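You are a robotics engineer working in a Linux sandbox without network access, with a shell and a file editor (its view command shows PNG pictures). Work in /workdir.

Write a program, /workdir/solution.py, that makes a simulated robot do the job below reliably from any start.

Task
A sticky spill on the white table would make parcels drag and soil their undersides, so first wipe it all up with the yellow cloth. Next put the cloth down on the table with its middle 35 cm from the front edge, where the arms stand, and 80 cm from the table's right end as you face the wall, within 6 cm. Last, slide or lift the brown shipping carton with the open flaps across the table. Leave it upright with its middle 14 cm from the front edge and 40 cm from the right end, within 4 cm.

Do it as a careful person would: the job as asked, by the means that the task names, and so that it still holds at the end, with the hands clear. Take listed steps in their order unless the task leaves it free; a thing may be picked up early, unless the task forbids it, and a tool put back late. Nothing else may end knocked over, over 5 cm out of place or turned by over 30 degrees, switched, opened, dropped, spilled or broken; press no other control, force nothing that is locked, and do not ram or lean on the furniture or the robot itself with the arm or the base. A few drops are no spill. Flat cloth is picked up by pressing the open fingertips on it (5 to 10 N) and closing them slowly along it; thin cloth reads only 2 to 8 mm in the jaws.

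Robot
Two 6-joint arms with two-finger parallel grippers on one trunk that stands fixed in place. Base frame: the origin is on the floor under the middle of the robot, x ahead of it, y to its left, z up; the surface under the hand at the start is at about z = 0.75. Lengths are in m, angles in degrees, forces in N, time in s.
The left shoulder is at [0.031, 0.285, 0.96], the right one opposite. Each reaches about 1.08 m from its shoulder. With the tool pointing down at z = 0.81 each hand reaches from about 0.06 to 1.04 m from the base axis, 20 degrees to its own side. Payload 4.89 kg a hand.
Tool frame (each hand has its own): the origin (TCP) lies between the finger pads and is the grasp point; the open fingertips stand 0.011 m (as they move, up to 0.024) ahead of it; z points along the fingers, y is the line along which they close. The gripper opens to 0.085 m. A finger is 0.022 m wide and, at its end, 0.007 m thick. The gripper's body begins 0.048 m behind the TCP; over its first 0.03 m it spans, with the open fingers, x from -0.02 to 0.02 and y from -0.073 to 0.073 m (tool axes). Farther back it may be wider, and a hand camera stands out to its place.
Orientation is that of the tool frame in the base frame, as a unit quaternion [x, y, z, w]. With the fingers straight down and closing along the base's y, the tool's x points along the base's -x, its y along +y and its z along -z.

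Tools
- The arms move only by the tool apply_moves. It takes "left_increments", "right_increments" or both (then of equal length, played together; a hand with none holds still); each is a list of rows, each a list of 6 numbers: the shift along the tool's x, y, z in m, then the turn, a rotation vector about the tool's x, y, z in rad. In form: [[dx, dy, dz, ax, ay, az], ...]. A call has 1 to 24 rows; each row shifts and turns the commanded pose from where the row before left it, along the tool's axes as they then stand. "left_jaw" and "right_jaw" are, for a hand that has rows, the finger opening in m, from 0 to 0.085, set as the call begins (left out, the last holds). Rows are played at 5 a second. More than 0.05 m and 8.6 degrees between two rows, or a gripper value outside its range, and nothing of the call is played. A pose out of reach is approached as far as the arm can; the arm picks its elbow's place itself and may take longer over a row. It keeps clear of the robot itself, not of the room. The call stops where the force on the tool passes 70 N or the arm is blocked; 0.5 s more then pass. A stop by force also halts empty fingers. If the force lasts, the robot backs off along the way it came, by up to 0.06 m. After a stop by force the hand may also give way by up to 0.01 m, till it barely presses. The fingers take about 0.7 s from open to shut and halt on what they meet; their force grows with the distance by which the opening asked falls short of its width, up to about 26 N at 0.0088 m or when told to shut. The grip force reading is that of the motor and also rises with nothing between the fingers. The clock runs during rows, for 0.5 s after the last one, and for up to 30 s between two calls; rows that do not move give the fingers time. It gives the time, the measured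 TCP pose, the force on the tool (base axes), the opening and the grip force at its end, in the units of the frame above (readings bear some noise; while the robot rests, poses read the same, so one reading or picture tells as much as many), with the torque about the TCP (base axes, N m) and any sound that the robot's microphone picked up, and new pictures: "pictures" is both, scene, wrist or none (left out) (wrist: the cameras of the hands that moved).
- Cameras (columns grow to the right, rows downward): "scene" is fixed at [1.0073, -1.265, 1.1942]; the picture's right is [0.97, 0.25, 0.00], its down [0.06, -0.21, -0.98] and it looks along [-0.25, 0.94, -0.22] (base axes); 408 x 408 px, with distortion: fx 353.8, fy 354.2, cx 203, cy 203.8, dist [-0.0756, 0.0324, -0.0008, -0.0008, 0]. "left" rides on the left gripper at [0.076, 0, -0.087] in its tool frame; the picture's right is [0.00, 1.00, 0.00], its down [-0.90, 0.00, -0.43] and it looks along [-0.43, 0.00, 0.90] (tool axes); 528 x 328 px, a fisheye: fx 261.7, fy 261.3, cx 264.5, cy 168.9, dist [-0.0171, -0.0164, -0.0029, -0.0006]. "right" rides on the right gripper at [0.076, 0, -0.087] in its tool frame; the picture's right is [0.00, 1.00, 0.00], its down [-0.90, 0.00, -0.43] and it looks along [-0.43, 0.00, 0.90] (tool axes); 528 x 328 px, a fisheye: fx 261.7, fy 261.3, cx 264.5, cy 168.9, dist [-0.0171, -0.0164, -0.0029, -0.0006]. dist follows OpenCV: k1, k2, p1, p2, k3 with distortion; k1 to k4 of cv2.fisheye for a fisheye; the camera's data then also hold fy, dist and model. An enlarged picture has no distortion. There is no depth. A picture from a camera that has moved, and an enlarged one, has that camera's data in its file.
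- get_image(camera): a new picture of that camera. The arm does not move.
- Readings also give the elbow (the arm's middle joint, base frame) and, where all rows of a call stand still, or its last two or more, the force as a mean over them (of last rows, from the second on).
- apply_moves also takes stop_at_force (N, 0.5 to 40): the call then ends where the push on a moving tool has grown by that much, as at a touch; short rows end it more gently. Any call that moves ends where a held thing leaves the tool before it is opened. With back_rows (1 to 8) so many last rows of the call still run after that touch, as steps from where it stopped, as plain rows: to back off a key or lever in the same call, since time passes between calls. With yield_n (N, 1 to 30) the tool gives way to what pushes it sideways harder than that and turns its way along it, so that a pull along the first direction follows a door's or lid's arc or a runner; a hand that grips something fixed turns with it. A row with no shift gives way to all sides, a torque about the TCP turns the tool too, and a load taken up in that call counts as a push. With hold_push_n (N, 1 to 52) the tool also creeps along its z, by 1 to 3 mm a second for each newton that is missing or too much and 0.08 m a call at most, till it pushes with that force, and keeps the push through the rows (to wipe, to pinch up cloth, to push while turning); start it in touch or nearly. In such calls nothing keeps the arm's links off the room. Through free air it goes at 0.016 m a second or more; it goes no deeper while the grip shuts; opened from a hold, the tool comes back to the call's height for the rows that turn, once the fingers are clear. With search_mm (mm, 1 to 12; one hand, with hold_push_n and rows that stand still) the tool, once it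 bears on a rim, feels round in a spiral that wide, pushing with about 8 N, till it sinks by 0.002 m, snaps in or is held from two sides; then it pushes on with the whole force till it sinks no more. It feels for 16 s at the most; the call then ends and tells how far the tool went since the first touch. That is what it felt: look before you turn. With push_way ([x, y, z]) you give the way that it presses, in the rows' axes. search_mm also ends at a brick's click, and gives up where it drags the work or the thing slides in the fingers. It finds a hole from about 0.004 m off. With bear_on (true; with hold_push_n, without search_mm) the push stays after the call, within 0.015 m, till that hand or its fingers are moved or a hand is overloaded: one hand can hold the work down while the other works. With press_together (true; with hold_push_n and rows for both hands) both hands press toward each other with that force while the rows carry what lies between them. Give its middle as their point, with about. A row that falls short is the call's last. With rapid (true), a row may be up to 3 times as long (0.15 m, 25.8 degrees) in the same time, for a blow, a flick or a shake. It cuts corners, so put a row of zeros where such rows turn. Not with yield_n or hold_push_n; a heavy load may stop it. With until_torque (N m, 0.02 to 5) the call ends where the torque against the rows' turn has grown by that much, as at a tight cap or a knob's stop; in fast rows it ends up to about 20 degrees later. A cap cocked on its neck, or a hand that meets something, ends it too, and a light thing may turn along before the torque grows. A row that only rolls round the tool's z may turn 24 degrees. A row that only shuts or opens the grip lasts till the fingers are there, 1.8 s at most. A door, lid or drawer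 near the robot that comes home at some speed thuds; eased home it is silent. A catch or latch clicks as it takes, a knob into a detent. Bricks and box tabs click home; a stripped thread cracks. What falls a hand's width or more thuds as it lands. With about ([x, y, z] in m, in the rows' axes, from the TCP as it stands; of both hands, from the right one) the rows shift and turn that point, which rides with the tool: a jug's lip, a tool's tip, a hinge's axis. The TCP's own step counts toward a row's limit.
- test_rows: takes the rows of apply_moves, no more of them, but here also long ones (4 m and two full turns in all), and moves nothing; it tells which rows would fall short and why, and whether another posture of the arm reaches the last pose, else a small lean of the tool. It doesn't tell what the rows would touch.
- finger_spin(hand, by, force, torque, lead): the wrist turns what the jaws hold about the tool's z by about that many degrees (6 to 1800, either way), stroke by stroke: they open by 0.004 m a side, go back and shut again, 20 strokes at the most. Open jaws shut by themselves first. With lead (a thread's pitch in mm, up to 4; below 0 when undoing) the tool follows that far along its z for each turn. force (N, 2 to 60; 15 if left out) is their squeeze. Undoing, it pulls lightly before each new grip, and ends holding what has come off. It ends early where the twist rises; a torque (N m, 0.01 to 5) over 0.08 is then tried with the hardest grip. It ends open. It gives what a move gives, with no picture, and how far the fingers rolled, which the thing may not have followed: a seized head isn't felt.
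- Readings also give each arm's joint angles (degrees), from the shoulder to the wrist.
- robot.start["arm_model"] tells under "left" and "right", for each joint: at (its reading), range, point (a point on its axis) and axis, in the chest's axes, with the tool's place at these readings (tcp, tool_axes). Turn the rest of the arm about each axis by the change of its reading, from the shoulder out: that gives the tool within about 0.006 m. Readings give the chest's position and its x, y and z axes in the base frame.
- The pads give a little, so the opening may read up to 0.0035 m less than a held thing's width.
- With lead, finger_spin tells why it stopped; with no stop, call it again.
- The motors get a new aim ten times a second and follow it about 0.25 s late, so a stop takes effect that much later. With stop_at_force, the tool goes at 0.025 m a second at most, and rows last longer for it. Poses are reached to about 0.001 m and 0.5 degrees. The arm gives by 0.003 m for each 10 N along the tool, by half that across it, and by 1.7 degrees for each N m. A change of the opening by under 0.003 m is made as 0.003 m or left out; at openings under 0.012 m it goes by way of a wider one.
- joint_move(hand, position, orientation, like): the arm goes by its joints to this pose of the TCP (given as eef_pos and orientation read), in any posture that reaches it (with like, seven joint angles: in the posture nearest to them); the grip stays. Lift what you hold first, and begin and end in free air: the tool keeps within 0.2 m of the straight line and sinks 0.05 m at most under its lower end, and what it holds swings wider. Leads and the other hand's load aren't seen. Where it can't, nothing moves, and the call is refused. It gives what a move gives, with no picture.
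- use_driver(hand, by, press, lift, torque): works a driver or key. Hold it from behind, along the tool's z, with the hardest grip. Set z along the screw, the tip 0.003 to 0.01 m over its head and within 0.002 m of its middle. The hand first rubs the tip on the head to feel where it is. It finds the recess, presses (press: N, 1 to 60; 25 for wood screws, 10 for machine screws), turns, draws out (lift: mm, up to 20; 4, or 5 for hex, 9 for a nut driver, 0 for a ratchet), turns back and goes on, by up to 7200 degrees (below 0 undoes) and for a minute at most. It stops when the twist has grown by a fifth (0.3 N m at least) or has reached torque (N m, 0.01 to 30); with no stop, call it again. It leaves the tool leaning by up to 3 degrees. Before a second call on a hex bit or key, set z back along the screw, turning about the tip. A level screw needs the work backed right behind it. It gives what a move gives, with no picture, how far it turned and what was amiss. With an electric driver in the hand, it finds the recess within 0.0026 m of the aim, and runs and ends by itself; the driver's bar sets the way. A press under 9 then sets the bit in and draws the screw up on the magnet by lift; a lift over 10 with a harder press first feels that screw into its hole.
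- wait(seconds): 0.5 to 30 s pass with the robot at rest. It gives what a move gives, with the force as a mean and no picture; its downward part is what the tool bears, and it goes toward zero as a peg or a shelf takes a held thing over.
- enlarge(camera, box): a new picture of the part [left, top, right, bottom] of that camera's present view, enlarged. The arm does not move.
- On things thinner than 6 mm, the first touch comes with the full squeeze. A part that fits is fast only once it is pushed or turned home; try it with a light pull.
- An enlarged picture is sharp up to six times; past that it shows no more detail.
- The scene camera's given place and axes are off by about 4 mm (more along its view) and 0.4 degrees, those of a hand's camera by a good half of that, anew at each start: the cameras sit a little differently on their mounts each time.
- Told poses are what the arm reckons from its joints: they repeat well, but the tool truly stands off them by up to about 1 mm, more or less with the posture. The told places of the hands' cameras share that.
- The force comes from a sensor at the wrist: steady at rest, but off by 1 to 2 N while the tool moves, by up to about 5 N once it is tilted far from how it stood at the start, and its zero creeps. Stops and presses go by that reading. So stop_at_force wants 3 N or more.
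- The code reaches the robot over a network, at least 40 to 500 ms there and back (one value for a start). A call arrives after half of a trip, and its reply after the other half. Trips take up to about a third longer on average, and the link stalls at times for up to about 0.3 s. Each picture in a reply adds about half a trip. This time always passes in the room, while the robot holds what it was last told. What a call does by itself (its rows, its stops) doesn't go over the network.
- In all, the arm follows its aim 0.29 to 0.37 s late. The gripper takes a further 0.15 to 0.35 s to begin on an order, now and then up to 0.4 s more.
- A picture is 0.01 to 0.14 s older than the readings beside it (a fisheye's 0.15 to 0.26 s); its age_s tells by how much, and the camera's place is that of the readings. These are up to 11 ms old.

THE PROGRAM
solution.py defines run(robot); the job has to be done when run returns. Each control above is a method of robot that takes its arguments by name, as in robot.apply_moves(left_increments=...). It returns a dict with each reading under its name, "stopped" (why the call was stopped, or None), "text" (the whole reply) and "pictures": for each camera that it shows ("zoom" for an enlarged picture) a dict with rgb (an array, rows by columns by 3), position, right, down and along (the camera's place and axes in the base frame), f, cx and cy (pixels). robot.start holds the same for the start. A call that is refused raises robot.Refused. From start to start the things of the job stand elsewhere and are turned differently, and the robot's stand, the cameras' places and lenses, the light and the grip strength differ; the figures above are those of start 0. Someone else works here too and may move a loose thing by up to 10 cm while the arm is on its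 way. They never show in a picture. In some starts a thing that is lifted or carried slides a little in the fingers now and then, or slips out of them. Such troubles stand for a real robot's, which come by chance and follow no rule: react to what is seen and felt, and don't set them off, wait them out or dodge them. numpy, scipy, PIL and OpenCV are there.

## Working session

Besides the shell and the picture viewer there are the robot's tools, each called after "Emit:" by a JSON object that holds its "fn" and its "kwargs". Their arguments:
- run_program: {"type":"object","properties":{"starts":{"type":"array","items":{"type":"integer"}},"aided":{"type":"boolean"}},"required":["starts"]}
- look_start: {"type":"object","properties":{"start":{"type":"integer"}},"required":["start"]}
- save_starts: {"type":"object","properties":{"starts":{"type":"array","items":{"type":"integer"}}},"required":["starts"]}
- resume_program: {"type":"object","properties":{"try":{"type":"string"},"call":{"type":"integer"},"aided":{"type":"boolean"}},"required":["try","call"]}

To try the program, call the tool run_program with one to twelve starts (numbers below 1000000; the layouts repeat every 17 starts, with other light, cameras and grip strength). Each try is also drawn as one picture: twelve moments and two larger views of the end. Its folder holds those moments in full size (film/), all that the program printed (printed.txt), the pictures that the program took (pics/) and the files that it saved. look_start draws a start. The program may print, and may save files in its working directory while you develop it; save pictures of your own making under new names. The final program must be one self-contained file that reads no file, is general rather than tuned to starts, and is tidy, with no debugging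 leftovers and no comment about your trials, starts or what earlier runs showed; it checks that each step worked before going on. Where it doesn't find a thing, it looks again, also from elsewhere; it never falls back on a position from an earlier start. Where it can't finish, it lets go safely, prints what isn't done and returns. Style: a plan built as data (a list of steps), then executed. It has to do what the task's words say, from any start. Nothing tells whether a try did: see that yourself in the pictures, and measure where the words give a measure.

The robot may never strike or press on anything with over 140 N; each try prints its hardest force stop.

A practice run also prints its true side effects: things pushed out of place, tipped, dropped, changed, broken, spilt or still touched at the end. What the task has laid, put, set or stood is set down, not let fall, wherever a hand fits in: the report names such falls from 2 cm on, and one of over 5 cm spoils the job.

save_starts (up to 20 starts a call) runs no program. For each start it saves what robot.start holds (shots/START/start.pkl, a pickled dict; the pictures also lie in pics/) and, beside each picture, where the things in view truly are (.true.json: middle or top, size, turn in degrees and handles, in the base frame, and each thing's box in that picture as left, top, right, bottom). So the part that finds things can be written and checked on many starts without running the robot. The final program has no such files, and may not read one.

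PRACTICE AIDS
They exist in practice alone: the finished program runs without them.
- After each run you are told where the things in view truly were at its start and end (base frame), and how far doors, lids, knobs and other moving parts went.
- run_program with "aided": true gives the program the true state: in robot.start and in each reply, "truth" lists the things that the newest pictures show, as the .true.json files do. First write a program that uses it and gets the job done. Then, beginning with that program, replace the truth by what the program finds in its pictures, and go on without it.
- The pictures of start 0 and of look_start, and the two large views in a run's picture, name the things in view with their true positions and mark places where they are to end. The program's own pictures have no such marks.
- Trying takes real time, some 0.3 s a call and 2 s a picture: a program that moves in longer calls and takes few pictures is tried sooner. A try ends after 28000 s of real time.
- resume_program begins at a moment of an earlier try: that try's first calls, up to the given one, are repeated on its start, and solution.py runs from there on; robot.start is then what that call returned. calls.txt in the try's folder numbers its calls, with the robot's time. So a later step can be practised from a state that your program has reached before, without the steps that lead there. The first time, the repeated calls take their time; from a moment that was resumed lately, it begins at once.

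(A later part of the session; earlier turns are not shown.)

Emit:
{"fn": "run_program", "kwargs": {"starts": [3,4,5,6,7,9,10,11], "aided": true}}

```text
start 3: the program ran to its end; ended at 251 s after 90 calls; force stops 0; side effects: none; picture: runs/010_start3/film.png
truly, at the start (base frame, m): polishing cloth middle [0.653, -0.253, 0.751], its own corners [[0.575, -0.179, 0.751], [0.581, -0.326, 0.753], [0.728, -0.324, 0.753], [0.722, -0.177, 0.751]], 100% lying open; white table top top [1.03, 0.27, 0.75], turned -90.0 degrees; mailing carton middle [0.587, 0.187, 0.781], turned 70.0 degrees; table front strip top [0.625, 0.05, 0.75], turned -90.0 degrees; mailing carton front flap middle [0.648, 0.165, 0.848], turned to 6.0 degrees (shut -90.0, open 60.0); mailing carton right flap middle [0.615, 0.267, 0.843], turned to 5.0 degrees (shut -90.0, open 60.0); mailing carton back flap middle [0.527, 0.208, 0.848], turned to 4.0 degrees (shut -90.0, open 60.0); mailing carton left flap middle [0.558, 0.106, 0.843], turned to 7.0 degrees (shut -90.0, open 60.0); postal scale tare button middle [0.794, -0.335, 0.769], slid to -0.0 (shut 0.0, open 0.002); pen middle [0.815, -0.425, 0.755], turned -30.0 degrees; tiny string bell middle [0.913, 0.304, 0.761], turned to 0.1 degrees (shut 0.0, open 360.0); tiny chain bell middle [0.925, 0.167, 0.756], turned to 0.0 degrees (shut 0.0, open 360.0); postal scale middle [0.88, -0.28, 0.759], turned -90.0 degrees; packing card middle [0.83, -0.56, 0.75], turned -93.0 degrees
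truly, at the end (base frame, m): polishing cloth middle [0.833, 0.076, 0.758], its own corners [[0.818, 0.107, 0.759], [0.781, 0.059, 0.751], [0.901, 0.054, 0.751], [0.855, 0.09, 0.754]], 39% lying open; white table top top [1.03, 0.27, 0.75], turned -90.0 degrees; mailing carton middle [0.633, -0.335, 0.781], turned 69.0 degrees; table front strip top [0.625, 0.05, 0.75], turned -90.0 degrees; mailing carton left flap middle [0.603, -0.411, 0.844], turned to 0.1 degrees (shut -90.0, open 60.0); mailing carton back flap middle [0.573, -0.312, 0.848], turned to 4.0 degrees (shut -90.0, open 60.0)
truly, parts that move: mailing carton front flap turns from -90 (shut) to 60 (open) degrees: 6 at the start, 6 to 6 on the way, 6 at the end; mailing carton right flap turns from -90 (shut) to 60 (open) degrees: 5 at the start, 5 to 5.2 on the way, 5.2 at the end; mailing carton back flap turns from -90 (shut) to 60 (open) degrees: 4 at the start, 4 to 4 on the way, 4 at the end; mailing carton left flap turns from -90 (shut) to 60 (open) degrees: 7 at the start, -0.1 to 7 on the way, 0.1 at the end; postal scale tare button slides from 0 (shut) to 2 (open) mm: -0 at the start, -0 to -0 on the way, -0 at the end; tiny string bell turns from 0 (shut) to 360 (open) degrees: 0.1 at the start, 0.1 to 0.1 on the way, 0.1 at the end; tiny chain bell turns from 0 (shut) to 360 (open) degrees: 0 at the start, 0 to 0 on the way, 0 at the end; medium chain bell clapper turns from -25 (shut) to 25 (open) degrees: 0 at the start, 0 to 0 on the way, 0 at the end
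table corner [ 0.486 -0.735], cloth [ 0.653 -0.254], spill [ 0.67  -0.052], carton [ 0.582  0.187 74.   ]
find the things: done
pick up the cloth: done
stains left: 0.0 cm2
wipe up the spill: done
cloth at [0.345 0.814] from the front edge and right end
put the cloth down: done
stains left: 0.0 cm2
see that the table is clean: done
carton at [0.148 0.405] from the front edge and right end
slide the carton: done
cloth at [0.345 0.813] from the front edge and right end
see that the cloth is still in place: done
clear the hands: done
The job is done.

start 4: the program ran to its end; ended at 252 s after 89 calls; force stops 0; side effects: none; picture: runs/010_start4/film.png
truly, at the start (base frame, m): polishing cloth middle [0.603, -0.203, 0.751], its own corners [[0.525, -0.129, 0.751], [0.531, -0.276, 0.753], [0.678, -0.274, 0.753], [0.672, -0.127, 0.751]], 100% lying open; white table top top [0.98, 0.32, 0.75], turned -90.0 degrees; mailing carton middle [0.531, 0.22, 0.781], turned -44.0 degrees; table front strip top [0.575, 0.1, 0.75], turned -90.0 degrees; mailing carton right flap middle [0.592, 0.161, 0.843], turned to 5.0 degrees (shut -90.0, open 60.0); mailing carton front flap middle [0.485, 0.173, 0.848], turned to 6.0 degrees (shut -90.0, open 60.0); mailing carton back flap middle [0.576, 0.266, 0.848], turned to 4.0 degrees (shut -90.0, open 60.0); pen middle [0.765, -0.375, 0.755], turned -30.0 degrees; postal scale tare button middle [0.744, -0.285, 0.769], slid to -0.0 (shut 0.0, open 0.002); mailing carton left flap middle [0.47, 0.28, 0.843], turned to 7.0 degrees (shut -90.0, open 60.0); packing card middle [0.78, -0.51, 0.75], turned -93.0 degrees; postal scale middle [0.83, -0.23, 0.759], turned -90.0 degrees; fragile stamp middle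 [0.8, -0.625, 0.786], turned -82.0 degrees; ink pad lid middle [0.9, -0.615, 0.761], turned -90.0 degrees; ink pad middle [0.9, -0.615, 0.757], turned -90.0 degrees; tiny chain bell middle [0.875, 0.217, 0.756], turned to 0.0 degrees (shut 0.0, open 360.0)
truly, at the end (base frame, m): polishing cloth middle [0.789, 0.108, 0.758], its own corners [[0.723, 0.137, 0.751], [0.782, 0.085, 0.751], [0.829, 0.089, 0.751], [0.831, 0.151, 0.751]], 42% lying open; white table top top [0.98, 0.32, 0.75], turned -90.0 degrees; mailing carton middle [0.581, -0.281, 0.781], turned -46.0 degrees; table front strip top [0.575, 0.1, 0.75], turned -90.0 degrees; mailing carton front flap middle [0.537, -0.324, 0.848], turned to -0.3 degrees (shut -90.0, open 60.0)
truly, parts that move: mailing carton right flap turns from -90 (shut) to 60 (open) degrees: 5 at the start, 5 to 5 on the way, 5 at the end; mailing carton front flap turns from -90 (shut) to 60 (open) degrees: 6 at the start, -0.3 to 6 on the way, -0.3 at the end; mailing carton back flap turns from -90 (shut) to 60 (open) degrees: 4 at the start, 4 to 4.1 on the way, 4.1 at the end; postal scale tare button slides from 0 (shut) to 2 (open) mm: -0 at the start, -0 to -0 on the way, -0 at the end; mailing carton left flap turns from -90 (shut) to 60 (open) degrees: 7 at the start, 7 to 7 on the way, 7 at the end; tiny chain bell turns from 0 (shut) to 360 (open) degrees: 0 at the start, 0 to 0 on the way, 0 at the end; medium chain bell turns from 0 (shut) to 360 (open) degrees: -1.3 at the start, -1.3 to -1.3 on the way, -1.3 at the end; small chain bell turns from 0 (shut) to 360 (open) degrees: -0.2 at the start, -0.2 to -0.2 on the way, -0.2 at the end
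table corner [ 0.437 -0.677], cloth [ 0.603 -0.198], spill [0.62  0.004], carton [  0.526   0.22  135.5  ]
find the things: done
pick up the cloth: done
stains left: 0.0 cm2
wipe up the spill: done
cloth at [0.349 0.789] from the front edge and right end
put the cloth down: done
stains left: 0.0 cm2
see that the table is clean: done
carton at [0.147 0.405] from the front edge and right end
slide the carton: done
cloth at [0.35  0.789] from the front edge and right end
see that the cloth is still in place: done
clear the hands: done
The job is done.

start 5: the program ran to its end; ended at 223 s after 88 calls; force stops 0; side effects: none; picture: runs/010_start5/film.png
truly, at the start (base frame, m): polishing cloth middle [0.553, -0.153, 0.751], its own corners [[0.475, -0.079, 0.751], [0.481, -0.226, 0.753], [0.628, -0.224, 0.753], [0.622, -0.077, 0.751]], 100% lying open; white table top top [0.93, 0.37, 0.75], turned -90.0 degrees; mailing carton middle [0.473, 0.268, 0.781], turned 97.0 degrees; table front strip top [0.525, 0.15, 0.75], turned -90.0 degrees; mailing carton front flap middle [0.538, 0.276, 0.848], turned to 6.0 degrees (shut -90.0, open 60.0); mailing carton right flap middle [0.462, 0.352, 0.843], turned to 5.0 degrees (shut -90.0, open 60.0); mailing carton left flap middle [0.484, 0.183, 0.843], turned to 7.0 degrees (shut -90.0, open 60.0); postal scale tare button middle [0.694, -0.235, 0.769], slid to -0.0 (shut 0.0, open 0.002); mailing carton back flap middle [0.409, 0.26, 0.848], turned to 4.0 degrees (shut -90.0, open 60.0); postal scale middle [0.78, -0.18, 0.759], turned -90.0 degrees; pen middle [0.715, -0.325, 0.755], turned -30.0 degrees; tiny chain bell middle [0.825, 0.267, 0.756], turned to 0.0 degrees (shut 0.0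, open 360.0); tiny string bell middle [0.813, 0.404, 0.761], turned to 0.1 degrees (shut 0.0, open 360.0); packing card middle [0.73, -0.46, 0.75], turned -93.0 degrees
truly, at the end (base frame, m): polishing cloth middle [0.74, 0.17, 0.759], its own corners [[0.686, 0.216, 0.751], [0.693, 0.146, 0.751], [0.777, 0.124, 0.751], [0.775, 0.191, 0.756]], 36% lying open; white table top top [0.93, 0.37, 0.75], turned -90.0 degrees; mailing carton middle [0.528, -0.236, 0.781], turned 99.0 degrees; table front strip top [0.525, 0.15, 0.75], turned -90.0 degrees; mailing carton left flap middle [0.542, -0.321, 0.843], turned to 7.1 degrees (shut -90.0, open 60.0); mailing carton back flap middle [0.465, -0.246, 0.848], turned to 4.0 degrees (shut -90.0, open 60.0)
truly, parts that move: mailing carton front flap turns from -90 (shut) to 60 (open) degrees: 6 at the start, 6 to 6 on the way, 6 at the end; mailing carton right flap turns from -90 (shut) to 60 (open) degrees: 5 at the start, -0.6 to 5 on the way, 0.3 at the end; mailing carton left flap turns from -90 (shut) to 60 (open) degrees: 7 at the start, 7 to 7.1 on the way, 7.1 at the end; postal scale tare button slides from 0 (shut) to 2 (open) mm: -0 at the start, -0 to -0 on the way, -0 at the end; mailing carton back flap turns from -90 (shut) to 60 (open) degrees: 4 at the start, 4 to 4 on the way, 4 at the end; tiny chain bell turns from 0 (shut) to 360 (open) degrees: 0 at the start, 0 to 0 on the way, 0 at the end; tiny string bell turns from 0 (shut) to 360 (open) degrees: 0.1 at the start, 0.1 to 0.1 on the way, 0.1 at the end; medium chain bell turns from 0 (shut) to 360 (open) degrees: -1.3 at the start, -1.3 to -1.3 on the way, -1.3 at the end
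table corner [ 0.387 -0.636], cloth [ 0.552 -0.155], spill [0.571 0.043], carton [ 0.471  0.264 97.5  ]
find the things: done
pick up the cloth: done
stains left: 0.0 cm2
wipe up the spill: done
cloth at [0.349 0.804] from the front edge and right end
put the cloth down: done
stains left: 0.0 cm2
see that the table is clean: done
carton at [0.142 0.396] from the front edge and right end
slide the carton: done
cloth at [0.348 0.804] from the front edge and right end
see that the cloth is still in place: done
clear the hands: done
The job is done.

start 6: the program ran to its end; ended at 243 s after 92 calls; force stops 0; side effects: none; picture: runs/010_start6/film.png
truly, at the start (base frame, m): polishing cloth middle [0.603, -0.253, 0.751], its own corners [[0.525, -0.179, 0.751], [0.531, -0.326, 0.753], [0.678, -0.324, 0.753], [0.672, -0.177, 0.751]], 100% lying open; white table top top [0.98, 0.27, 0.75], turned -90.0 degrees; mailing carton middle [0.668, 0.187, 0.781], turned 82.0 degrees; table front strip top [0.575, 0.05, 0.75], turned -90.0 degrees; mailing carton back flap middle [0.605, 0.196, 0.848], turned to 4.0 degrees (shut -90.0, open 60.0); mailing carton left flap middle [0.656, 0.102, 0.843], turned to 7.0 degrees (shut -90.0, open 60.0); mailing carton front flap middle [0.733, 0.178, 0.848], turned to 6.0 degrees (shut -90.0, open 60.0); mailing carton right flap middle [0.68, 0.271, 0.843], turned to 5.0 degrees (shut -90.0, open 60.0); postal scale tare button middle [0.744, -0.335, 0.769], slid to -0.0 (shut 0.0, open 0.002); pen middle [0.765, -0.425, 0.755], turned -30.0 degrees; postal scale middle [0.83, -0.28, 0.759], turned -90.0 degrees
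truly, at the end (base frame, m): polishing cloth middle [0.808, 0.056, 0.759], its own corners [[0.861, 0.079, 0.751], [0.83, 0.106, 0.751], [0.753, 0.062, 0.751], [0.78, 0.025, 0.751]], 31% lying open; white table top top [0.98, 0.27, 0.75], turned -90.0 degrees; mailing carton middle [0.576, -0.331, 0.781], turned 82.0 degrees; table front strip top [0.575, 0.05, 0.75], turned -90.0 degrees; mailing carton left flap middle [0.564, -0.413, 0.843], turned to 0.6 degrees (shut -90.0, open 60.0); mailing carton back flap middle [0.512, -0.322, 0.848], turned to 4.0 degrees (shut -90.0, open 60.0); mailing carton front flap middle [0.64, -0.34, 0.848], turned to 6.0 degrees (shut -90.0, open 60.0)
truly, parts that move: mailing carton back flap turns from -90 (shut) to 60 (open) degrees: 4 at the start, 4 to 4 on the way, 4 at the end; mailing carton left flap turns from -90 (shut) to 60 (open) degrees: 7 at the start, 0.1 to 7 on the way, 0.6 at the end; mailing carton front flap turns from -90 (shut) to 60 (open) degrees: 6 at the start, 6 to 6 on the way, 6 at the end; mailing carton right flap turns from -90 (shut) to 60 (open) degrees: 5 at the start, 5 to 5.1 on the way, 5.1 at the end; postal scale tare button slides from 0 (shut) to 2 (open) mm: -0 at the start, -0 to -0 on the way, -0 at the end; tiny chain bell turns from 0 (shut) to 360 (open) degrees: 0 at the start, 0 to 0 on the way, 0 at the end; medium chain bell turns from 0 (shut) to 360 (open) degrees: -1.3 at the start, -1.3 to -1.3 on the way, -1.3 at the end; small chain bell turns from 0 (shut) to 360 (open) degrees: -0.2 at the start, -0.2 to -0.2 on the way, -0.2 at the end
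table corner [ 0.438 -0.732], cloth [ 0.601 -0.257], spill [ 0.62  -0.058], carton [ 0.664  0.173 77.   ]
find the things: done
pick up the cloth: done
stains left: 0.0 cm2
wipe up the spill: done
cloth at [0.369 0.787] from the front edge and right end
put the cloth down: done
stains left: 0.0 cm2
see that the table is clean: done
carton at [0.139 0.399] from the front edge and right end
slide the carton: done
cloth at [0.369 0.787] from the front edge and right end
see that the cloth is still in place: done
clear the hands: done
The job is done.

start 7: the program ran to its end; ended at 241 s after 92 calls; force stops 0; side effects: none; picture: runs/010_start7/film.png
truly, at the start (base frame, m): polishing cloth middle [0.603, -0.203, 0.751], its own corners [[0.525, -0.129, 0.751], [0.531, -0.276, 0.753], [0.678, -0.274, 0.753], [0.672, -0.127, 0.751]], 100% lying open; white table top top [0.98, 0.32, 0.75], turned -90.0 degrees; mailing carton middle [0.565, 0.518, 0.781], turned 175.0 degrees; table front strip top [0.575, 0.1, 0.75], turned -90.0 degrees; postal scale tare button middle [0.744, -0.285, 0.769], slid to -0.0 (shut 0.0, open 0.002); mailing carton back flap middle [0.56, 0.454, 0.848], turned to 4.0 degrees (shut -90.0, open 60.0); pen middle [0.765, -0.375, 0.755], turned -30.0 degrees; postal scale middle [0.83, -0.23, 0.759], turned -90.0 degrees; mailing carton left flap middle [0.651, 0.511, 0.843], turned to 7.0 degrees (shut -90.0, open 60.0); tiny string bell middle [0.863, 0.354, 0.761], turned to 0.1 degrees (shut 0.0, open 360.0); tiny chain bell middle [0.875, 0.217, 0.756], turned to 0.0 degrees (shut 0.0, open 360.0); packing card middle [0.78, -0.51, 0.75], turned -93.0 degrees; small chain bell middle [0.926, 0.119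, 0.756], turned to -0.2 degrees (shut 0.0, open 360.0); mailing carton right flap middle [0.481, 0.525, 0.843], turned to 5.0 degrees (shut -90.0, open 60.0); mailing carton front flap middle [0.571, 0.583, 0.848], turned to 6.0 degrees (shut -90.0, open 60.0); mini cow bell clip jaw middle [1.004, 0.201, 0.793], turned to -0.0 degrees (shut 0.0, open 32.0)
truly, at the end (base frame, m): polishing cloth middle [0.784, 0.115, 0.758], its own corners [[0.74, 0.159, 0.751], [0.737, 0.096, 0.751], [0.841, 0.071, 0.751], [0.837, 0.148, 0.751]], 45% lying open; white table top top [0.98, 0.32, 0.75], turned -90.0 degrees; mailing carton middle [0.576, -0.284, 0.781], turned 175.0 degrees; table front strip top [0.575, 0.1, 0.75], turned -90.0 degrees; mailing carton back flap middle [0.57, -0.348, 0.848], turned to 4.0 degrees (shut -90.0, open 60.0); mailing carton right flap middle [0.495, -0.276, 0.844], turned to -0.1 degrees (shut -90.0, open 60.0)
truly, parts that move: postal scale tare button slides from 0 (shut) to 2 (open) mm: -0 at the start, -0 to -0 on the way, -0 at the end; mailing carton back flap turns from -90 (shut) to 60 (open) degrees: 4 at the start, 4 to 4 on the way, 4 at the end; mailing carton left flap turns from -90 (shut) to 60 (open) degrees: 7 at the start, 7 to 7.3 on the way, 7.3 at the end; tiny string bell turns from 0 (shut) to 360 (open) degrees: 0.1 at the start, 0.1 to 0.1 on the way, 0.1 at the end; tiny chain bell turns from 0 (shut) to 360 (open) degrees: 0 at the start, 0 to 0 on the way, 0 at the end; small chain bell turns from 0 (shut) to 360 (open) degrees: -0.2 at the start, -0.2 to -0.2 on the way, -0.2 at the end; mailing carton right flap turns from -90 (shut) to 60 (open) degrees: 5 at the start, -0.1 to 5 on the way, -0.1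 at the end; mailing carton front flap turns from -90 (shut) to 60 (open) degrees: 6 at the start, 6 to 6 on the way, 6 at the end
table corner [ 0.436 -0.682], cloth [ 0.602 -0.203], spill [ 0.62  -0.002], carton [  0.567   0.518 174.   ]
find the things: done
pick up the cloth: done
stains left: 0.0 cm2
wipe up the spill: done
cloth at [0.347 0.797] from the front edge and right end
put the cloth down: done
stains left: 0.0 cm2
see that the table is clean: done
carton at [0.145 0.399] from the front edge and right end
slide the carton: done
cloth at [0.347 0.797] from the front edge and right end
see that the cloth is still in place: done
clear the hands: done
The job is done.

start 9: the program ran to its end; ended at 249 s after 89 calls; force stops 0; side effects: none; picture: runs/010_start9/film.png
truly, at the start (base frame, m): polishing cloth middle [0.603, -0.153, 0.751], its own corners [[0.525, -0.079, 0.751], [0.531, -0.226, 0.753], [0.678, -0.224, 0.753], [0.672, -0.077, 0.751]], 100% lying open; white table top top [0.98, 0.37, 0.75], turned -90.0 degrees; mailing carton middle [0.575, 0.314, 0.781], turned 129.0 degrees; table front strip top [0.575, 0.15, 0.75], turned -90.0 degrees; mailing carton front flap middle [0.626, 0.355, 0.848], turned to 6.0 degrees (shut -90.0, open 60.0); mailing carton left flap middle [0.629, 0.247, 0.843], turned to 7.0 degrees (shut -90.0, open 60.0); mailing carton back flap middle [0.525, 0.274, 0.848], turned to 4.0 degrees (shut -90.0, open 60.0); mailing carton right flap middle [0.522, 0.38, 0.843], turned to 5.0 degrees (shut -90.0, open 60.0); tiny chain bell middle [0.875, 0.267, 0.756], turned to 0.0 degrees (shut 0.0, open 360.0); tiny string bell middle [0.863, 0.404, 0.761], turned to 0.1 degrees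 (shut 0.0, open 360.0); postal scale tare button middle [0.744, -0.235, 0.769], slid to -0.0 (shut 0.0, open 0.002); small chain bell middle [0.926, 0.169, 0.756], turned to -0.2 degrees (shut 0.0, open 360.0); mini cow bell clip jaw middle [1.004, 0.251, 0.793], turned to -0.0 degrees (shut 0.0, open 32.0); pen middle [0.765, -0.325, 0.755], turned -30.0 degrees; postal scale middle [0.83, -0.18, 0.759], turned -90.0 degrees; ribbed bell middle [1.005, 0.297, 0.766], turned -42.0 degrees
truly, at the end (base frame, m): polishing cloth middle [0.79, 0.166, 0.759], its own corners [[0.714, 0.18, 0.751], [0.745, 0.155, 0.751], [0.821, 0.146, 0.751], [0.838, 0.194, 0.758]], 37% lying open; white table top top [0.98, 0.37, 0.75], turned -90.0 degrees; mailing carton middle [0.577, -0.228, 0.781], turned 129.0 degrees; table front strip top [0.575, 0.15, 0.75], turned -90.0 degrees; mailing carton back flap middle [0.527, -0.269, 0.848], turned to 4.0 degrees (shut -90.0, open 60.0)
truly, parts that move: mailing carton front flap turns from -90 (shut) to 60 (open) degrees: 6 at the start, 6 to 6 on the way, 6 at the end; mailing carton left flap turns from -90 (shut) to 60 (open) degrees: 7 at the start, 7 to 7 on the way, 7 at the end; mailing carton back flap turns from -90 (shut) to 60 (open) degrees: 4 at the start, 4 to 4 on the way, 4 at the end; mailing carton right flap turns from -90 (shut) to 60 (open) degrees: 5 at the start, -0.2 to 5 on the way, -0.1 at the end; tiny chain bell turns from 0 (shut) to 360 (open) degrees: 0 at the start, 0 to 0 on the way, 0 at the end; tiny string bell turns from 0 (shut) to 360 (open) degrees: 0.1 at the start, 0.1 to 0.1 on the way, 0.1 at the end; postal scale tare button slides from 0 (shut) to 2 (open) mm: -0 at the start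, -0 to -0 on the way, -0 at the end; small chain bell turns from 0 (shut) to 360 (open) degrees: -0.2 at the start, -0.2 to -0.2 on the way, -0.2 at the end
table corner [ 0.438 -0.627], cloth [ 0.602 -0.152], spill [0.622 0.047], carton [  0.576   0.313 129.   ]
find the things: done
pick up the cloth: done
stains left: 0.0 cm2
wipe up the spill: done
cloth at [0.344 0.795] from the front edge and right end
put the cloth down: done
stains left: 0.0 cm2
see that the table is clean: done
carton at [0.144 0.397] from the front edge and right end
slide the carton: done
cloth at [0.344 0.795] from the front edge and right end
see that the cloth is still in place: done
clear the hands: done
The job is done.

start 10: the program ran to its end; ended at 245 s after 90 calls; force stops 0; side effects: none; picture: runs/010_start10/film.png
truly, at the start (base frame, m): polishing cloth middle [0.603, -0.203, 0.751], its own corners [[0.525, -0.129, 0.751], [0.531, -0.276, 0.753], [0.678, -0.274, 0.753], [0.672, -0.127, 0.751]], 100% lying open; white table top top [0.98, 0.32, 0.75], turned -90.0 degrees; mailing carton middle [0.533, 0.184, 0.781], turned -153.0 degrees; table front strip top [0.575, 0.1, 0.75], turned -90.0 degrees; mailing carton front flap middle [0.503, 0.242, 0.848], turned to 6.0 degrees (shut -90.0, open 60.0); mailing carton left flap middle [0.609, 0.223, 0.843], turned to 7.0 degrees (shut -90.0, open 60.0); mailing carton right flap middle [0.458, 0.145, 0.843], turned to 5.0 degrees (shut -90.0, open 60.0); mailing carton back flap middle [0.563, 0.127, 0.848], turned to 4.0 degrees (shut -90.0, open 60.0); postal scale tare button middle [0.744, -0.285, 0.769], slid to -0.0 (shut 0.0, open 0.002); pen middle [0.765, -0.375, 0.755], turned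 -30.0 degrees; postal scale middle [0.83, -0.23, 0.759], turned -90.0 degrees
truly, at the end (base frame, m): polishing cloth middle [0.79, 0.114, 0.757], its own corners [[0.717, 0.131, 0.751], [0.754, 0.071, 0.752], [0.85, 0.115, 0.751], [0.817, 0.148, 0.751]], 42% lying open; white table top top [0.98, 0.32, 0.75], turned -90.0 degrees; mailing carton middle [0.575, -0.289, 0.781], turned -153.0 degrees; table front strip top [0.575, 0.1, 0.75], turned -90.0 degrees; mailing carton right flap middle [0.502, -0.326, 0.844], turned to 0.0 degrees (shut -90.0, open 60.0); mailing carton back flap middle [0.604, -0.346, 0.848], turned to 4.0 degrees (shut -90.0, open 60.0)
truly, parts that move: mailing carton front flap turns from -90 (shut) to 60 (open) degrees: 6 at the start, 6 to 6 on the way, 6 at the end; mailing carton left flap turns from -90 (shut) to 60 (open) degrees: 7 at the start, 7 to 7.1 on the way, 7.1 at the end; mailing carton right flap turns from -90 (shut) to 60 (open) degrees: 5 at the start, -0.1 to 5 on the way, 0 at the end; mailing carton back flap turns from -90 (shut) to 60 (open) degrees: 4 at the start, 4 to 4 on the way, 4 at the end; postal scale tare button slides from 0 (shut) to 2 (open) mm: -0 at the start, -0 to -0 on the way, -0 at the end; tiny chain bell turns from 0 (shut) to 360 (open) degrees: 0 at the start, 0 to 0 on the way, 0 at the end; small chain bell turns from 0 (shut) to 360 (open) degrees: -0.2 at the start, -0.2 to -0.2 on the way, -0.2 at the end; medium chain bell turns from 0 (shut) to 360 (open) degrees: -1.3 at the start, -1.3 to -1.3 on the way, -1.3 at the end
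table corner [ 0.435 -0.687], cloth [ 0.601 -0.203], spill [ 0.618 -0.   ], carton [ 0.524  0.187 27.   ]
find the things: done
pick up the cloth: done
stains left: 0.0 cm2
wipe up the spill: done
cloth at [0.352 0.804] from the front edge and right end
put the cloth down: done
stains left: 0.0 cm2
see that the table is clean: done
carton at [0.143 0.4  ] from the front edge and right end
slide the carton: done
cloth at [0.352 0.804] from the front edge and right end
see that the cloth is still in place: done
clear the hands: done
The job is done.

start 11: the program ran to its end; ended at 226 s after 89 calls; force stops 0; side effects: none; picture: runs/010_start11/film.png
truly, at the start (base frame, m): polishing cloth middle [0.603, -0.153, 0.751], its own corners [[0.525, -0.079, 0.751], [0.531, -0.226, 0.753], [0.678, -0.224, 0.753], [0.672, -0.077, 0.751]], 100% lying open; white table top top [0.98, 0.37, 0.75], turned -90.0 degrees; mailing carton middle [0.584, 0.429, 0.781], turned 28.0 degrees; table front strip top [0.575, 0.15, 0.75], turned -90.0 degrees; mailing carton front flap middle [0.614, 0.371, 0.848], turned to 6.0 degrees (shut -90.0, open 60.0); mailing carton left flap middle [0.508, 0.389, 0.843], turned to 7.0 degrees (shut -90.0, open 60.0); mailing carton back flap middle [0.554, 0.486, 0.848], turned to 4.0 degrees (shut -90.0, open 60.0); mailing carton right flap middle [0.659, 0.468, 0.843], turned to 5.0 degrees (shut -90.0, open 60.0); postal scale tare button middle [0.744, -0.235, 0.769], slid to -0.0 (shut 0.0, open 0.002); pen middle [0.765, -0.325, 0.755], turned -30.0 degrees; postal scale middle [0.83, -0.18, 0.759], turned -90.0 degrees; tiny string bell middle [0.863, 0.404, 0.761], turned to 0.1 degrees (shut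 0.0, open 360.0); tiny chain bell middle [0.875, 0.267, 0.756], turned to 0.0 degrees (shut 0.0, open 360.0)
truly, at the end (base frame, m): polishing cloth middle [0.789, 0.162, 0.759], its own corners [[0.744, 0.222, 0.751], [0.751, 0.145, 0.751], [0.798, 0.137, 0.751], [0.831, 0.188, 0.751]], 36% lying open; white table top top [0.98, 0.37, 0.75], turned -90.0 degrees; mailing carton middle [0.576, -0.231, 0.781], turned 26.0 degrees; table front strip top [0.575, 0.15, 0.75], turned -90.0 degrees; mailing carton left flap middle [0.499, -0.268, 0.843], turned to 7.0 degrees (shut -90.0, open 60.0)
truly, parts that move: mailing carton front flap turns from -90 (shut) to 60 (open) degrees: 6 at the start, 6 to 6.4 on the way, 6.4 at the end; mailing carton left flap turns from -90 (shut) to 60 (open) degrees: 7 at the start, 7 to 7 on the way, 7 at the end; mailing carton back flap turns from -90 (shut) to 60 (open) degrees: 4 at the start, -0.2 to 4 on the way, -0.2 at the end; mailing carton right flap turns from -90 (shut) to 60 (open) degrees: 5 at the start, 5 to 5 on the way, 5 at the end; postal scale tare button slides from 0 (shut) to 2 (open) mm: -0 at the start, -0 to -0 on the way, -0 at the end; tiny string bell turns from 0 (shut) to 360 (open) degrees: 0.1 at the start, 0.1 to 0.1 on the way, 0.1 at the end; tiny chain bell turns from 0 (shut) to 360 (open) degrees: 0 at the start, 0 to 0 on the way, 0 at the end; medium chain bell turns from 0 (shut) to 360 (open) degrees: -1.3 at the start, -1.3 to -1.3 on the way, -1.3 at the end
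table corner [ 0.439 -0.63 ], cloth [ 0.605 -0.15 ], spill [0.624 0.052], carton [ 0.586  0.43  26.5  ]
find the things: done
pick up the cloth: done
stains left: 0.0 cm2
wipe up the spill: done
cloth at [0.35  0.792] from the front edge and right end
put the cloth down: done
stains left: 0.0 cm2
see that the table is clean: done
carton at [0.138 0.4  ] from the front edge and right end
slide the carton: done
cloth at [0.35  0.792] from the front edge and right end
see that the cloth is still in place: done
clear the hands: done
The job is done.
```

```bash
cd /workdir && ls runs/010_start3 runs/010_start3/pics && for s in 3 4 5 6 7 9 10 11; do echo "== $s"; grep TRUE runs/010_start$s/log.txt | cut -c1-130 | head -14; done
```

```text
runs/010_start3:
calls.txt
film
film.png
log.txt
pics
printed.txt
solution.py

runs/010_start3/pics:
000_left.json
000_left.png
000_right.json
000_right.png
000_scene.json
000_scene.png
003_left.json
003_left.png
004_right.json
004_right.png
009_left.json
009_left.png
013_right.json
013_right.png
018_left.json
018_left.png
022_left.json
022_left.png
070_left.json
070_left.png
082_left.json
082_left.png
086_right.json
086_right.png
090_left.json
090_left.png
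093_right.json
093_right.png
097_left.json
097_left.png
101_right.json
101_right.png
115_right.json
115_right.png
119_left.json
119_left.png
== 3
      TRUE polishing cloth [ 0.653 -0.253  0.751] -> [ 0.655 -0.254  0.755]  
      TRUE polishing cloth [ 0.655 -0.254  0.755] -> [ 0.652 -0.248  0.838]  
      TRUE polishing cloth [ 0.652 -0.248  0.838] -> [ 0.652 -0.248  0.842]  
      TRUE polishing cloth [ 0.652 -0.248  0.842] -> [ 0.669 -0.046  0.842]  
      TRUE polishing cloth [ 0.669 -0.046  0.842] -> [ 0.669 -0.045  0.771]  
      TRUE polishing cloth [ 0.669 -0.045  0.771] -> [ 0.669 -0.045  0.761]  
      TRUE polishing cloth [ 0.669 -0.045  0.761] -> [ 0.67  -0.046  0.836]  
      TRUE polishing cloth [ 0.67  -0.046  0.836] -> [0.657 0.    0.839]  
      TRUE polishing cloth [0.657 0.    0.839] -> [0.655 0.    0.769]  
      TRUE polishing cloth [0.655 0.    0.769] -> [ 0.655 -0.002  0.758]  
      TRUE polishing cloth [ 0.655 -0.002  0.758] -> [ 0.719 -0.073  0.758]  
      TRUE polishing cloth [ 0.719 -0.073  0.758] -> [ 0.638 -0.081  0.758]  
      TRUE polishing cloth [ 0.638 -0.081  0.758] -> [ 0.641 -0.035  0.758]  
      TRUE polishing cloth [ 0.641 -0.035  0.758] -> [ 0.659 -0.063  0.758]  
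== 4
      TRUE polishing cloth [ 0.603 -0.203  0.751] -> [ 0.605 -0.198  0.754]  
      TRUE polishing cloth [ 0.605 -0.198  0.754] -> [ 0.604 -0.202  0.839]  
      TRUE polishing cloth [ 0.604 -0.202  0.839] -> [ 0.604 -0.202  0.843]  
      TRUE polishing cloth [ 0.604 -0.202  0.843] -> [0.622 0.004 0.842]  
      TRUE polishing cloth [0.622 0.004 0.842] -> [0.623 0.003 0.771]  
      TRUE polishing cloth [0.623 0.003 0.771] -> [0.623 0.003 0.759]  
      TRUE polishing cloth [0.623 0.003 0.759] -> [0.623 0.004 0.837]  
      TRUE polishing cloth [0.623 0.004 0.837] -> [0.606 0.049 0.84 ]  
      TRUE polishing cloth [0.606 0.049 0.84 ] -> [0.606 0.048 0.768]  
      TRUE polishing cloth [0.606 0.048 0.768] -> [0.609 0.047 0.758]  
      TRUE polishing cloth [0.609 0.047 0.758] -> [ 0.673 -0.013  0.756]  
      TRUE polishing cloth [ 0.673 -0.013  0.756] -> [ 0.603 -0.036  0.756]  
      TRUE polishing cloth [ 0.603 -0.036  0.756] -> [0.599 0.007 0.756]  
      TRUE polishing cloth [0.599 0.007 0.756] -> [ 0.628 -0.017  0.756]  
== 5
      TRUE polishing cloth [ 0.553 -0.153  0.751] -> [ 0.555 -0.152  0.755]  
      TRUE polishing cloth [ 0.555 -0.152  0.755] -> [ 0.553 -0.156  0.757]  
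      TRUE polishing cloth [ 0.553 -0.156  0.757] -> [ 0.551 -0.157  0.842]  
      TRUE polishing cloth [ 0.551 -0.157  0.842] -> [0.567 0.042 0.845]  
      TRUE polishing cloth [0.567 0.042 0.845] -> [0.567 0.043 0.773]  
      TRUE polishing cloth [0.567 0.043 0.773] -> [0.571 0.045 0.76 ]  
      TRUE polishing cloth [0.571 0.045 0.76 ] -> [0.568 0.043 0.841]  
      TRUE polishing cloth [0.568 0.043 0.841] -> [0.552 0.089 0.844]  
      TRUE polishing cloth [0.552 0.089 0.844] -> [0.553 0.089 0.772]  
      TRUE polishing cloth [0.553 0.089 0.772] -> [0.555 0.091 0.759]  
      TRUE polishing cloth [0.555 0.091 0.759] -> [0.626 0.032 0.758]  
      TRUE polishing cloth [0.626 0.032 0.758] -> [0.552 0.007 0.758]  
      TRUE polishing cloth [0.552 0.007 0.758] -> [0.544 0.045 0.758]  
      TRUE polishing cloth [0.544 0.045 0.758] -> [0.575 0.024 0.757]  
== 6
      TRUE polishing cloth [ 0.603 -0.253  0.751] -> [ 0.605 -0.253  0.755]  
      TRUE polishing cloth [ 0.605 -0.253  0.755] -> [ 0.604 -0.257  0.758]  
      TRUE polishing cloth [ 0.604 -0.257  0.758] -> [ 0.602 -0.261  0.842]  
      TRUE polishing cloth [ 0.602 -0.261  0.842] -> [ 0.602 -0.261  0.846]  
      TRUE polishing cloth [ 0.602 -0.261  0.846] -> [ 0.624 -0.061  0.845]  
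      TRUE polishing cloth [ 0.624 -0.061  0.845] -> [ 0.623 -0.06   0.774]  
      TRUE polishing cloth [ 0.623 -0.06   0.774] -> [ 0.622 -0.058  0.759]  
      TRUE polishing cloth [ 0.622 -0.058  0.759] -> [ 0.624 -0.061  0.841]  
      TRUE polishing cloth [ 0.624 -0.061  0.841] -> [ 0.637 -0.012  0.844]  
      TRUE polishing cloth [ 0.637 -0.012  0.844] -> [ 0.635 -0.009  0.771]  
      TRUE polishing cloth [ 0.635 -0.009  0.771] -> [ 0.634 -0.007  0.759]  
      TRUE polishing cloth [ 0.634 -0.007  0.759] -> [ 0.659 -0.092  0.758]  
      TRUE polishing cloth [ 0.659 -0.092  0.758] -> [ 0.582 -0.072  0.757]  
      TRUE polishing cloth [ 0.582 -0.072  0.757] -> [ 0.608 -0.037  0.757]  
== 7
      TRUE polishing cloth [ 0.603 -0.203  0.751] -> [ 0.605 -0.202  0.755]  
      TRUE polishing cloth [ 0.605 -0.202  0.755] -> [ 0.602 -0.199  0.839]  
      TRUE polishing cloth [ 0.602 -0.199  0.839] -> [0.619 0.004 0.841]  
      TRUE polishing cloth [0.619 0.004 0.841] -> [0.619 0.004 0.772]  
      TRUE polishing cloth [0.619 0.004 0.772] -> [0.618 0.002 0.759]  
      TRUE polishing cloth [0.618 0.002 0.759] -> [0.619 0.003 0.837]  
      TRUE polishing cloth [0.619 0.003 0.837] -> [0.618 0.052 0.84 ]  
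      TRUE polishing cloth [0.618 0.052 0.84 ] -> [0.617 0.052 0.769]  
      TRUE polishing cloth [0.617 0.052 0.769] -> [0.617 0.052 0.758]  
      TRUE polishing cloth [0.617 0.052 0.758] -> [ 0.665 -0.029  0.757]  
      TRUE polishing cloth [ 0.665 -0.029  0.757] -> [ 0.58  -0.019  0.757]  
      TRUE polishing cloth [ 0.58  -0.019  0.757] -> [0.597 0.022 0.757]  
      TRUE polishing cloth [0.597 0.022 0.757] -> [ 0.605 -0.007  0.757]  
      TRUE polishing cloth [ 0.605 -0.007  0.757] -> [ 0.62  -0.004  0.757]  
== 9
      TRUE polishing cloth [ 0.603 -0.153  0.751] -> [ 0.604 -0.154  0.755]  
      TRUE polishing cloth [ 0.604 -0.154  0.755] -> [ 0.602 -0.157  0.839]  
      TRUE polishing cloth [ 0.602 -0.157  0.839] -> [0.622 0.038 0.841]  
      TRUE polishing cloth [0.622 0.038 0.841] -> [0.622 0.038 0.772]  
      TRUE polishing cloth [0.622 0.038 0.772] -> [0.622 0.036 0.758]  
      TRUE polishing cloth [0.622 0.036 0.758] -> [0.621 0.038 0.837]  
      TRUE polishing cloth [0.621 0.038 0.837] -> [0.617 0.087 0.841]  
      TRUE polishing cloth [0.617 0.087 0.841] -> [0.618 0.085 0.769]  
      TRUE polishing cloth [0.618 0.085 0.769] -> [0.618 0.085 0.758]  
      TRUE polishing cloth [0.618 0.085 0.758] -> [0.673 0.02  0.756]  
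      TRUE polishing cloth [0.673 0.02  0.756] -> [0.588 0.019 0.756]  
      TRUE polishing cloth [0.588 0.019 0.756] -> [0.598 0.058 0.756]  
      TRUE polishing cloth [0.598 0.058 0.756] -> [0.615 0.031 0.756]  
      TRUE polishing cloth [0.615 0.031 0.756] -> [0.624 0.04  0.756]  
== 10
      TRUE polishing cloth [ 0.603 -0.203  0.751] -> [ 0.605 -0.206  0.755]  
      TRUE polishing cloth [ 0.605 -0.206  0.755] -> [ 0.605 -0.203  0.84 ]  
      TRUE polishing cloth [ 0.605 -0.203  0.84 ] -> [ 0.605 -0.203  0.844]  
      TRUE polishing cloth [ 0.605 -0.203  0.844] -> [0.616 0.003 0.843]  
      TRUE polishing cloth [0.616 0.003 0.843] -> [0.613 0.002 0.773]  
      TRUE polishing cloth [0.613 0.002 0.773] -> [0.612 0.001 0.759]  
      TRUE polishing cloth [0.612 0.001 0.759] -> [0.615 0.    0.838]  
      TRUE polishing cloth [0.615 0.    0.838] -> [0.595 0.046 0.841]  
      TRUE polishing cloth [0.595 0.046 0.841] -> [0.593 0.045 0.769]  
      TRUE polishing cloth [0.593 0.045 0.769] -> [0.593 0.045 0.757]  
      TRUE polishing cloth [0.593 0.045 0.757] -> [ 0.669 -0.014  0.757]  
      TRUE polishing cloth [ 0.669 -0.014  0.757] -> [ 0.587 -0.036  0.757]  
      TRUE polishing cloth [ 0.587 -0.036  0.757] -> [0.592 0.017 0.757]  
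      TRUE polishing cloth [0.592 0.017 0.757] -> [ 0.604 -0.009  0.757]  
== 11
      TRUE polishing cloth [ 0.603 -0.153  0.751] -> [ 0.605 -0.146  0.754]  
      TRUE polishing cloth [ 0.605 -0.146  0.754] -> [ 0.604 -0.15   0.758]  
      TRUE polishing cloth [ 0.604 -0.15   0.758] -> [ 0.606 -0.151  0.84 ]  
      TRUE polishing cloth [ 0.606 -0.151  0.84 ] -> [ 0.606 -0.151  0.844]  
      TRUE polishing cloth [ 0.606 -0.151  0.844] -> [0.625 0.048 0.844]  
      TRUE polishing cloth [0.625 0.048 0.844] -> [0.625 0.047 0.772]  
      TRUE polishing cloth [0.625 0.047 0.772] -> [0.623 0.045 0.759]  
      TRUE polishing cloth [0.623 0.045 0.759] -> [0.625 0.05  0.838]  
      TRUE polishing cloth [0.625 0.05  0.838] -> [0.624 0.1   0.841]  
      TRUE polishing cloth [0.624 0.1   0.841] -> [0.624 0.098 0.769]  
      TRUE polishing cloth [0.624 0.098 0.769] -> [0.624 0.097 0.759]  
      TRUE polishing cloth [0.624 0.097 0.759] -> [0.671 0.018 0.758]  
      TRUE polishing cloth [0.671 0.018 0.758] -> [0.592 0.02  0.758]  
      TRUE polishing cloth [0.592 0.02  0.758] -> [0.603 0.061 0.758]  
```

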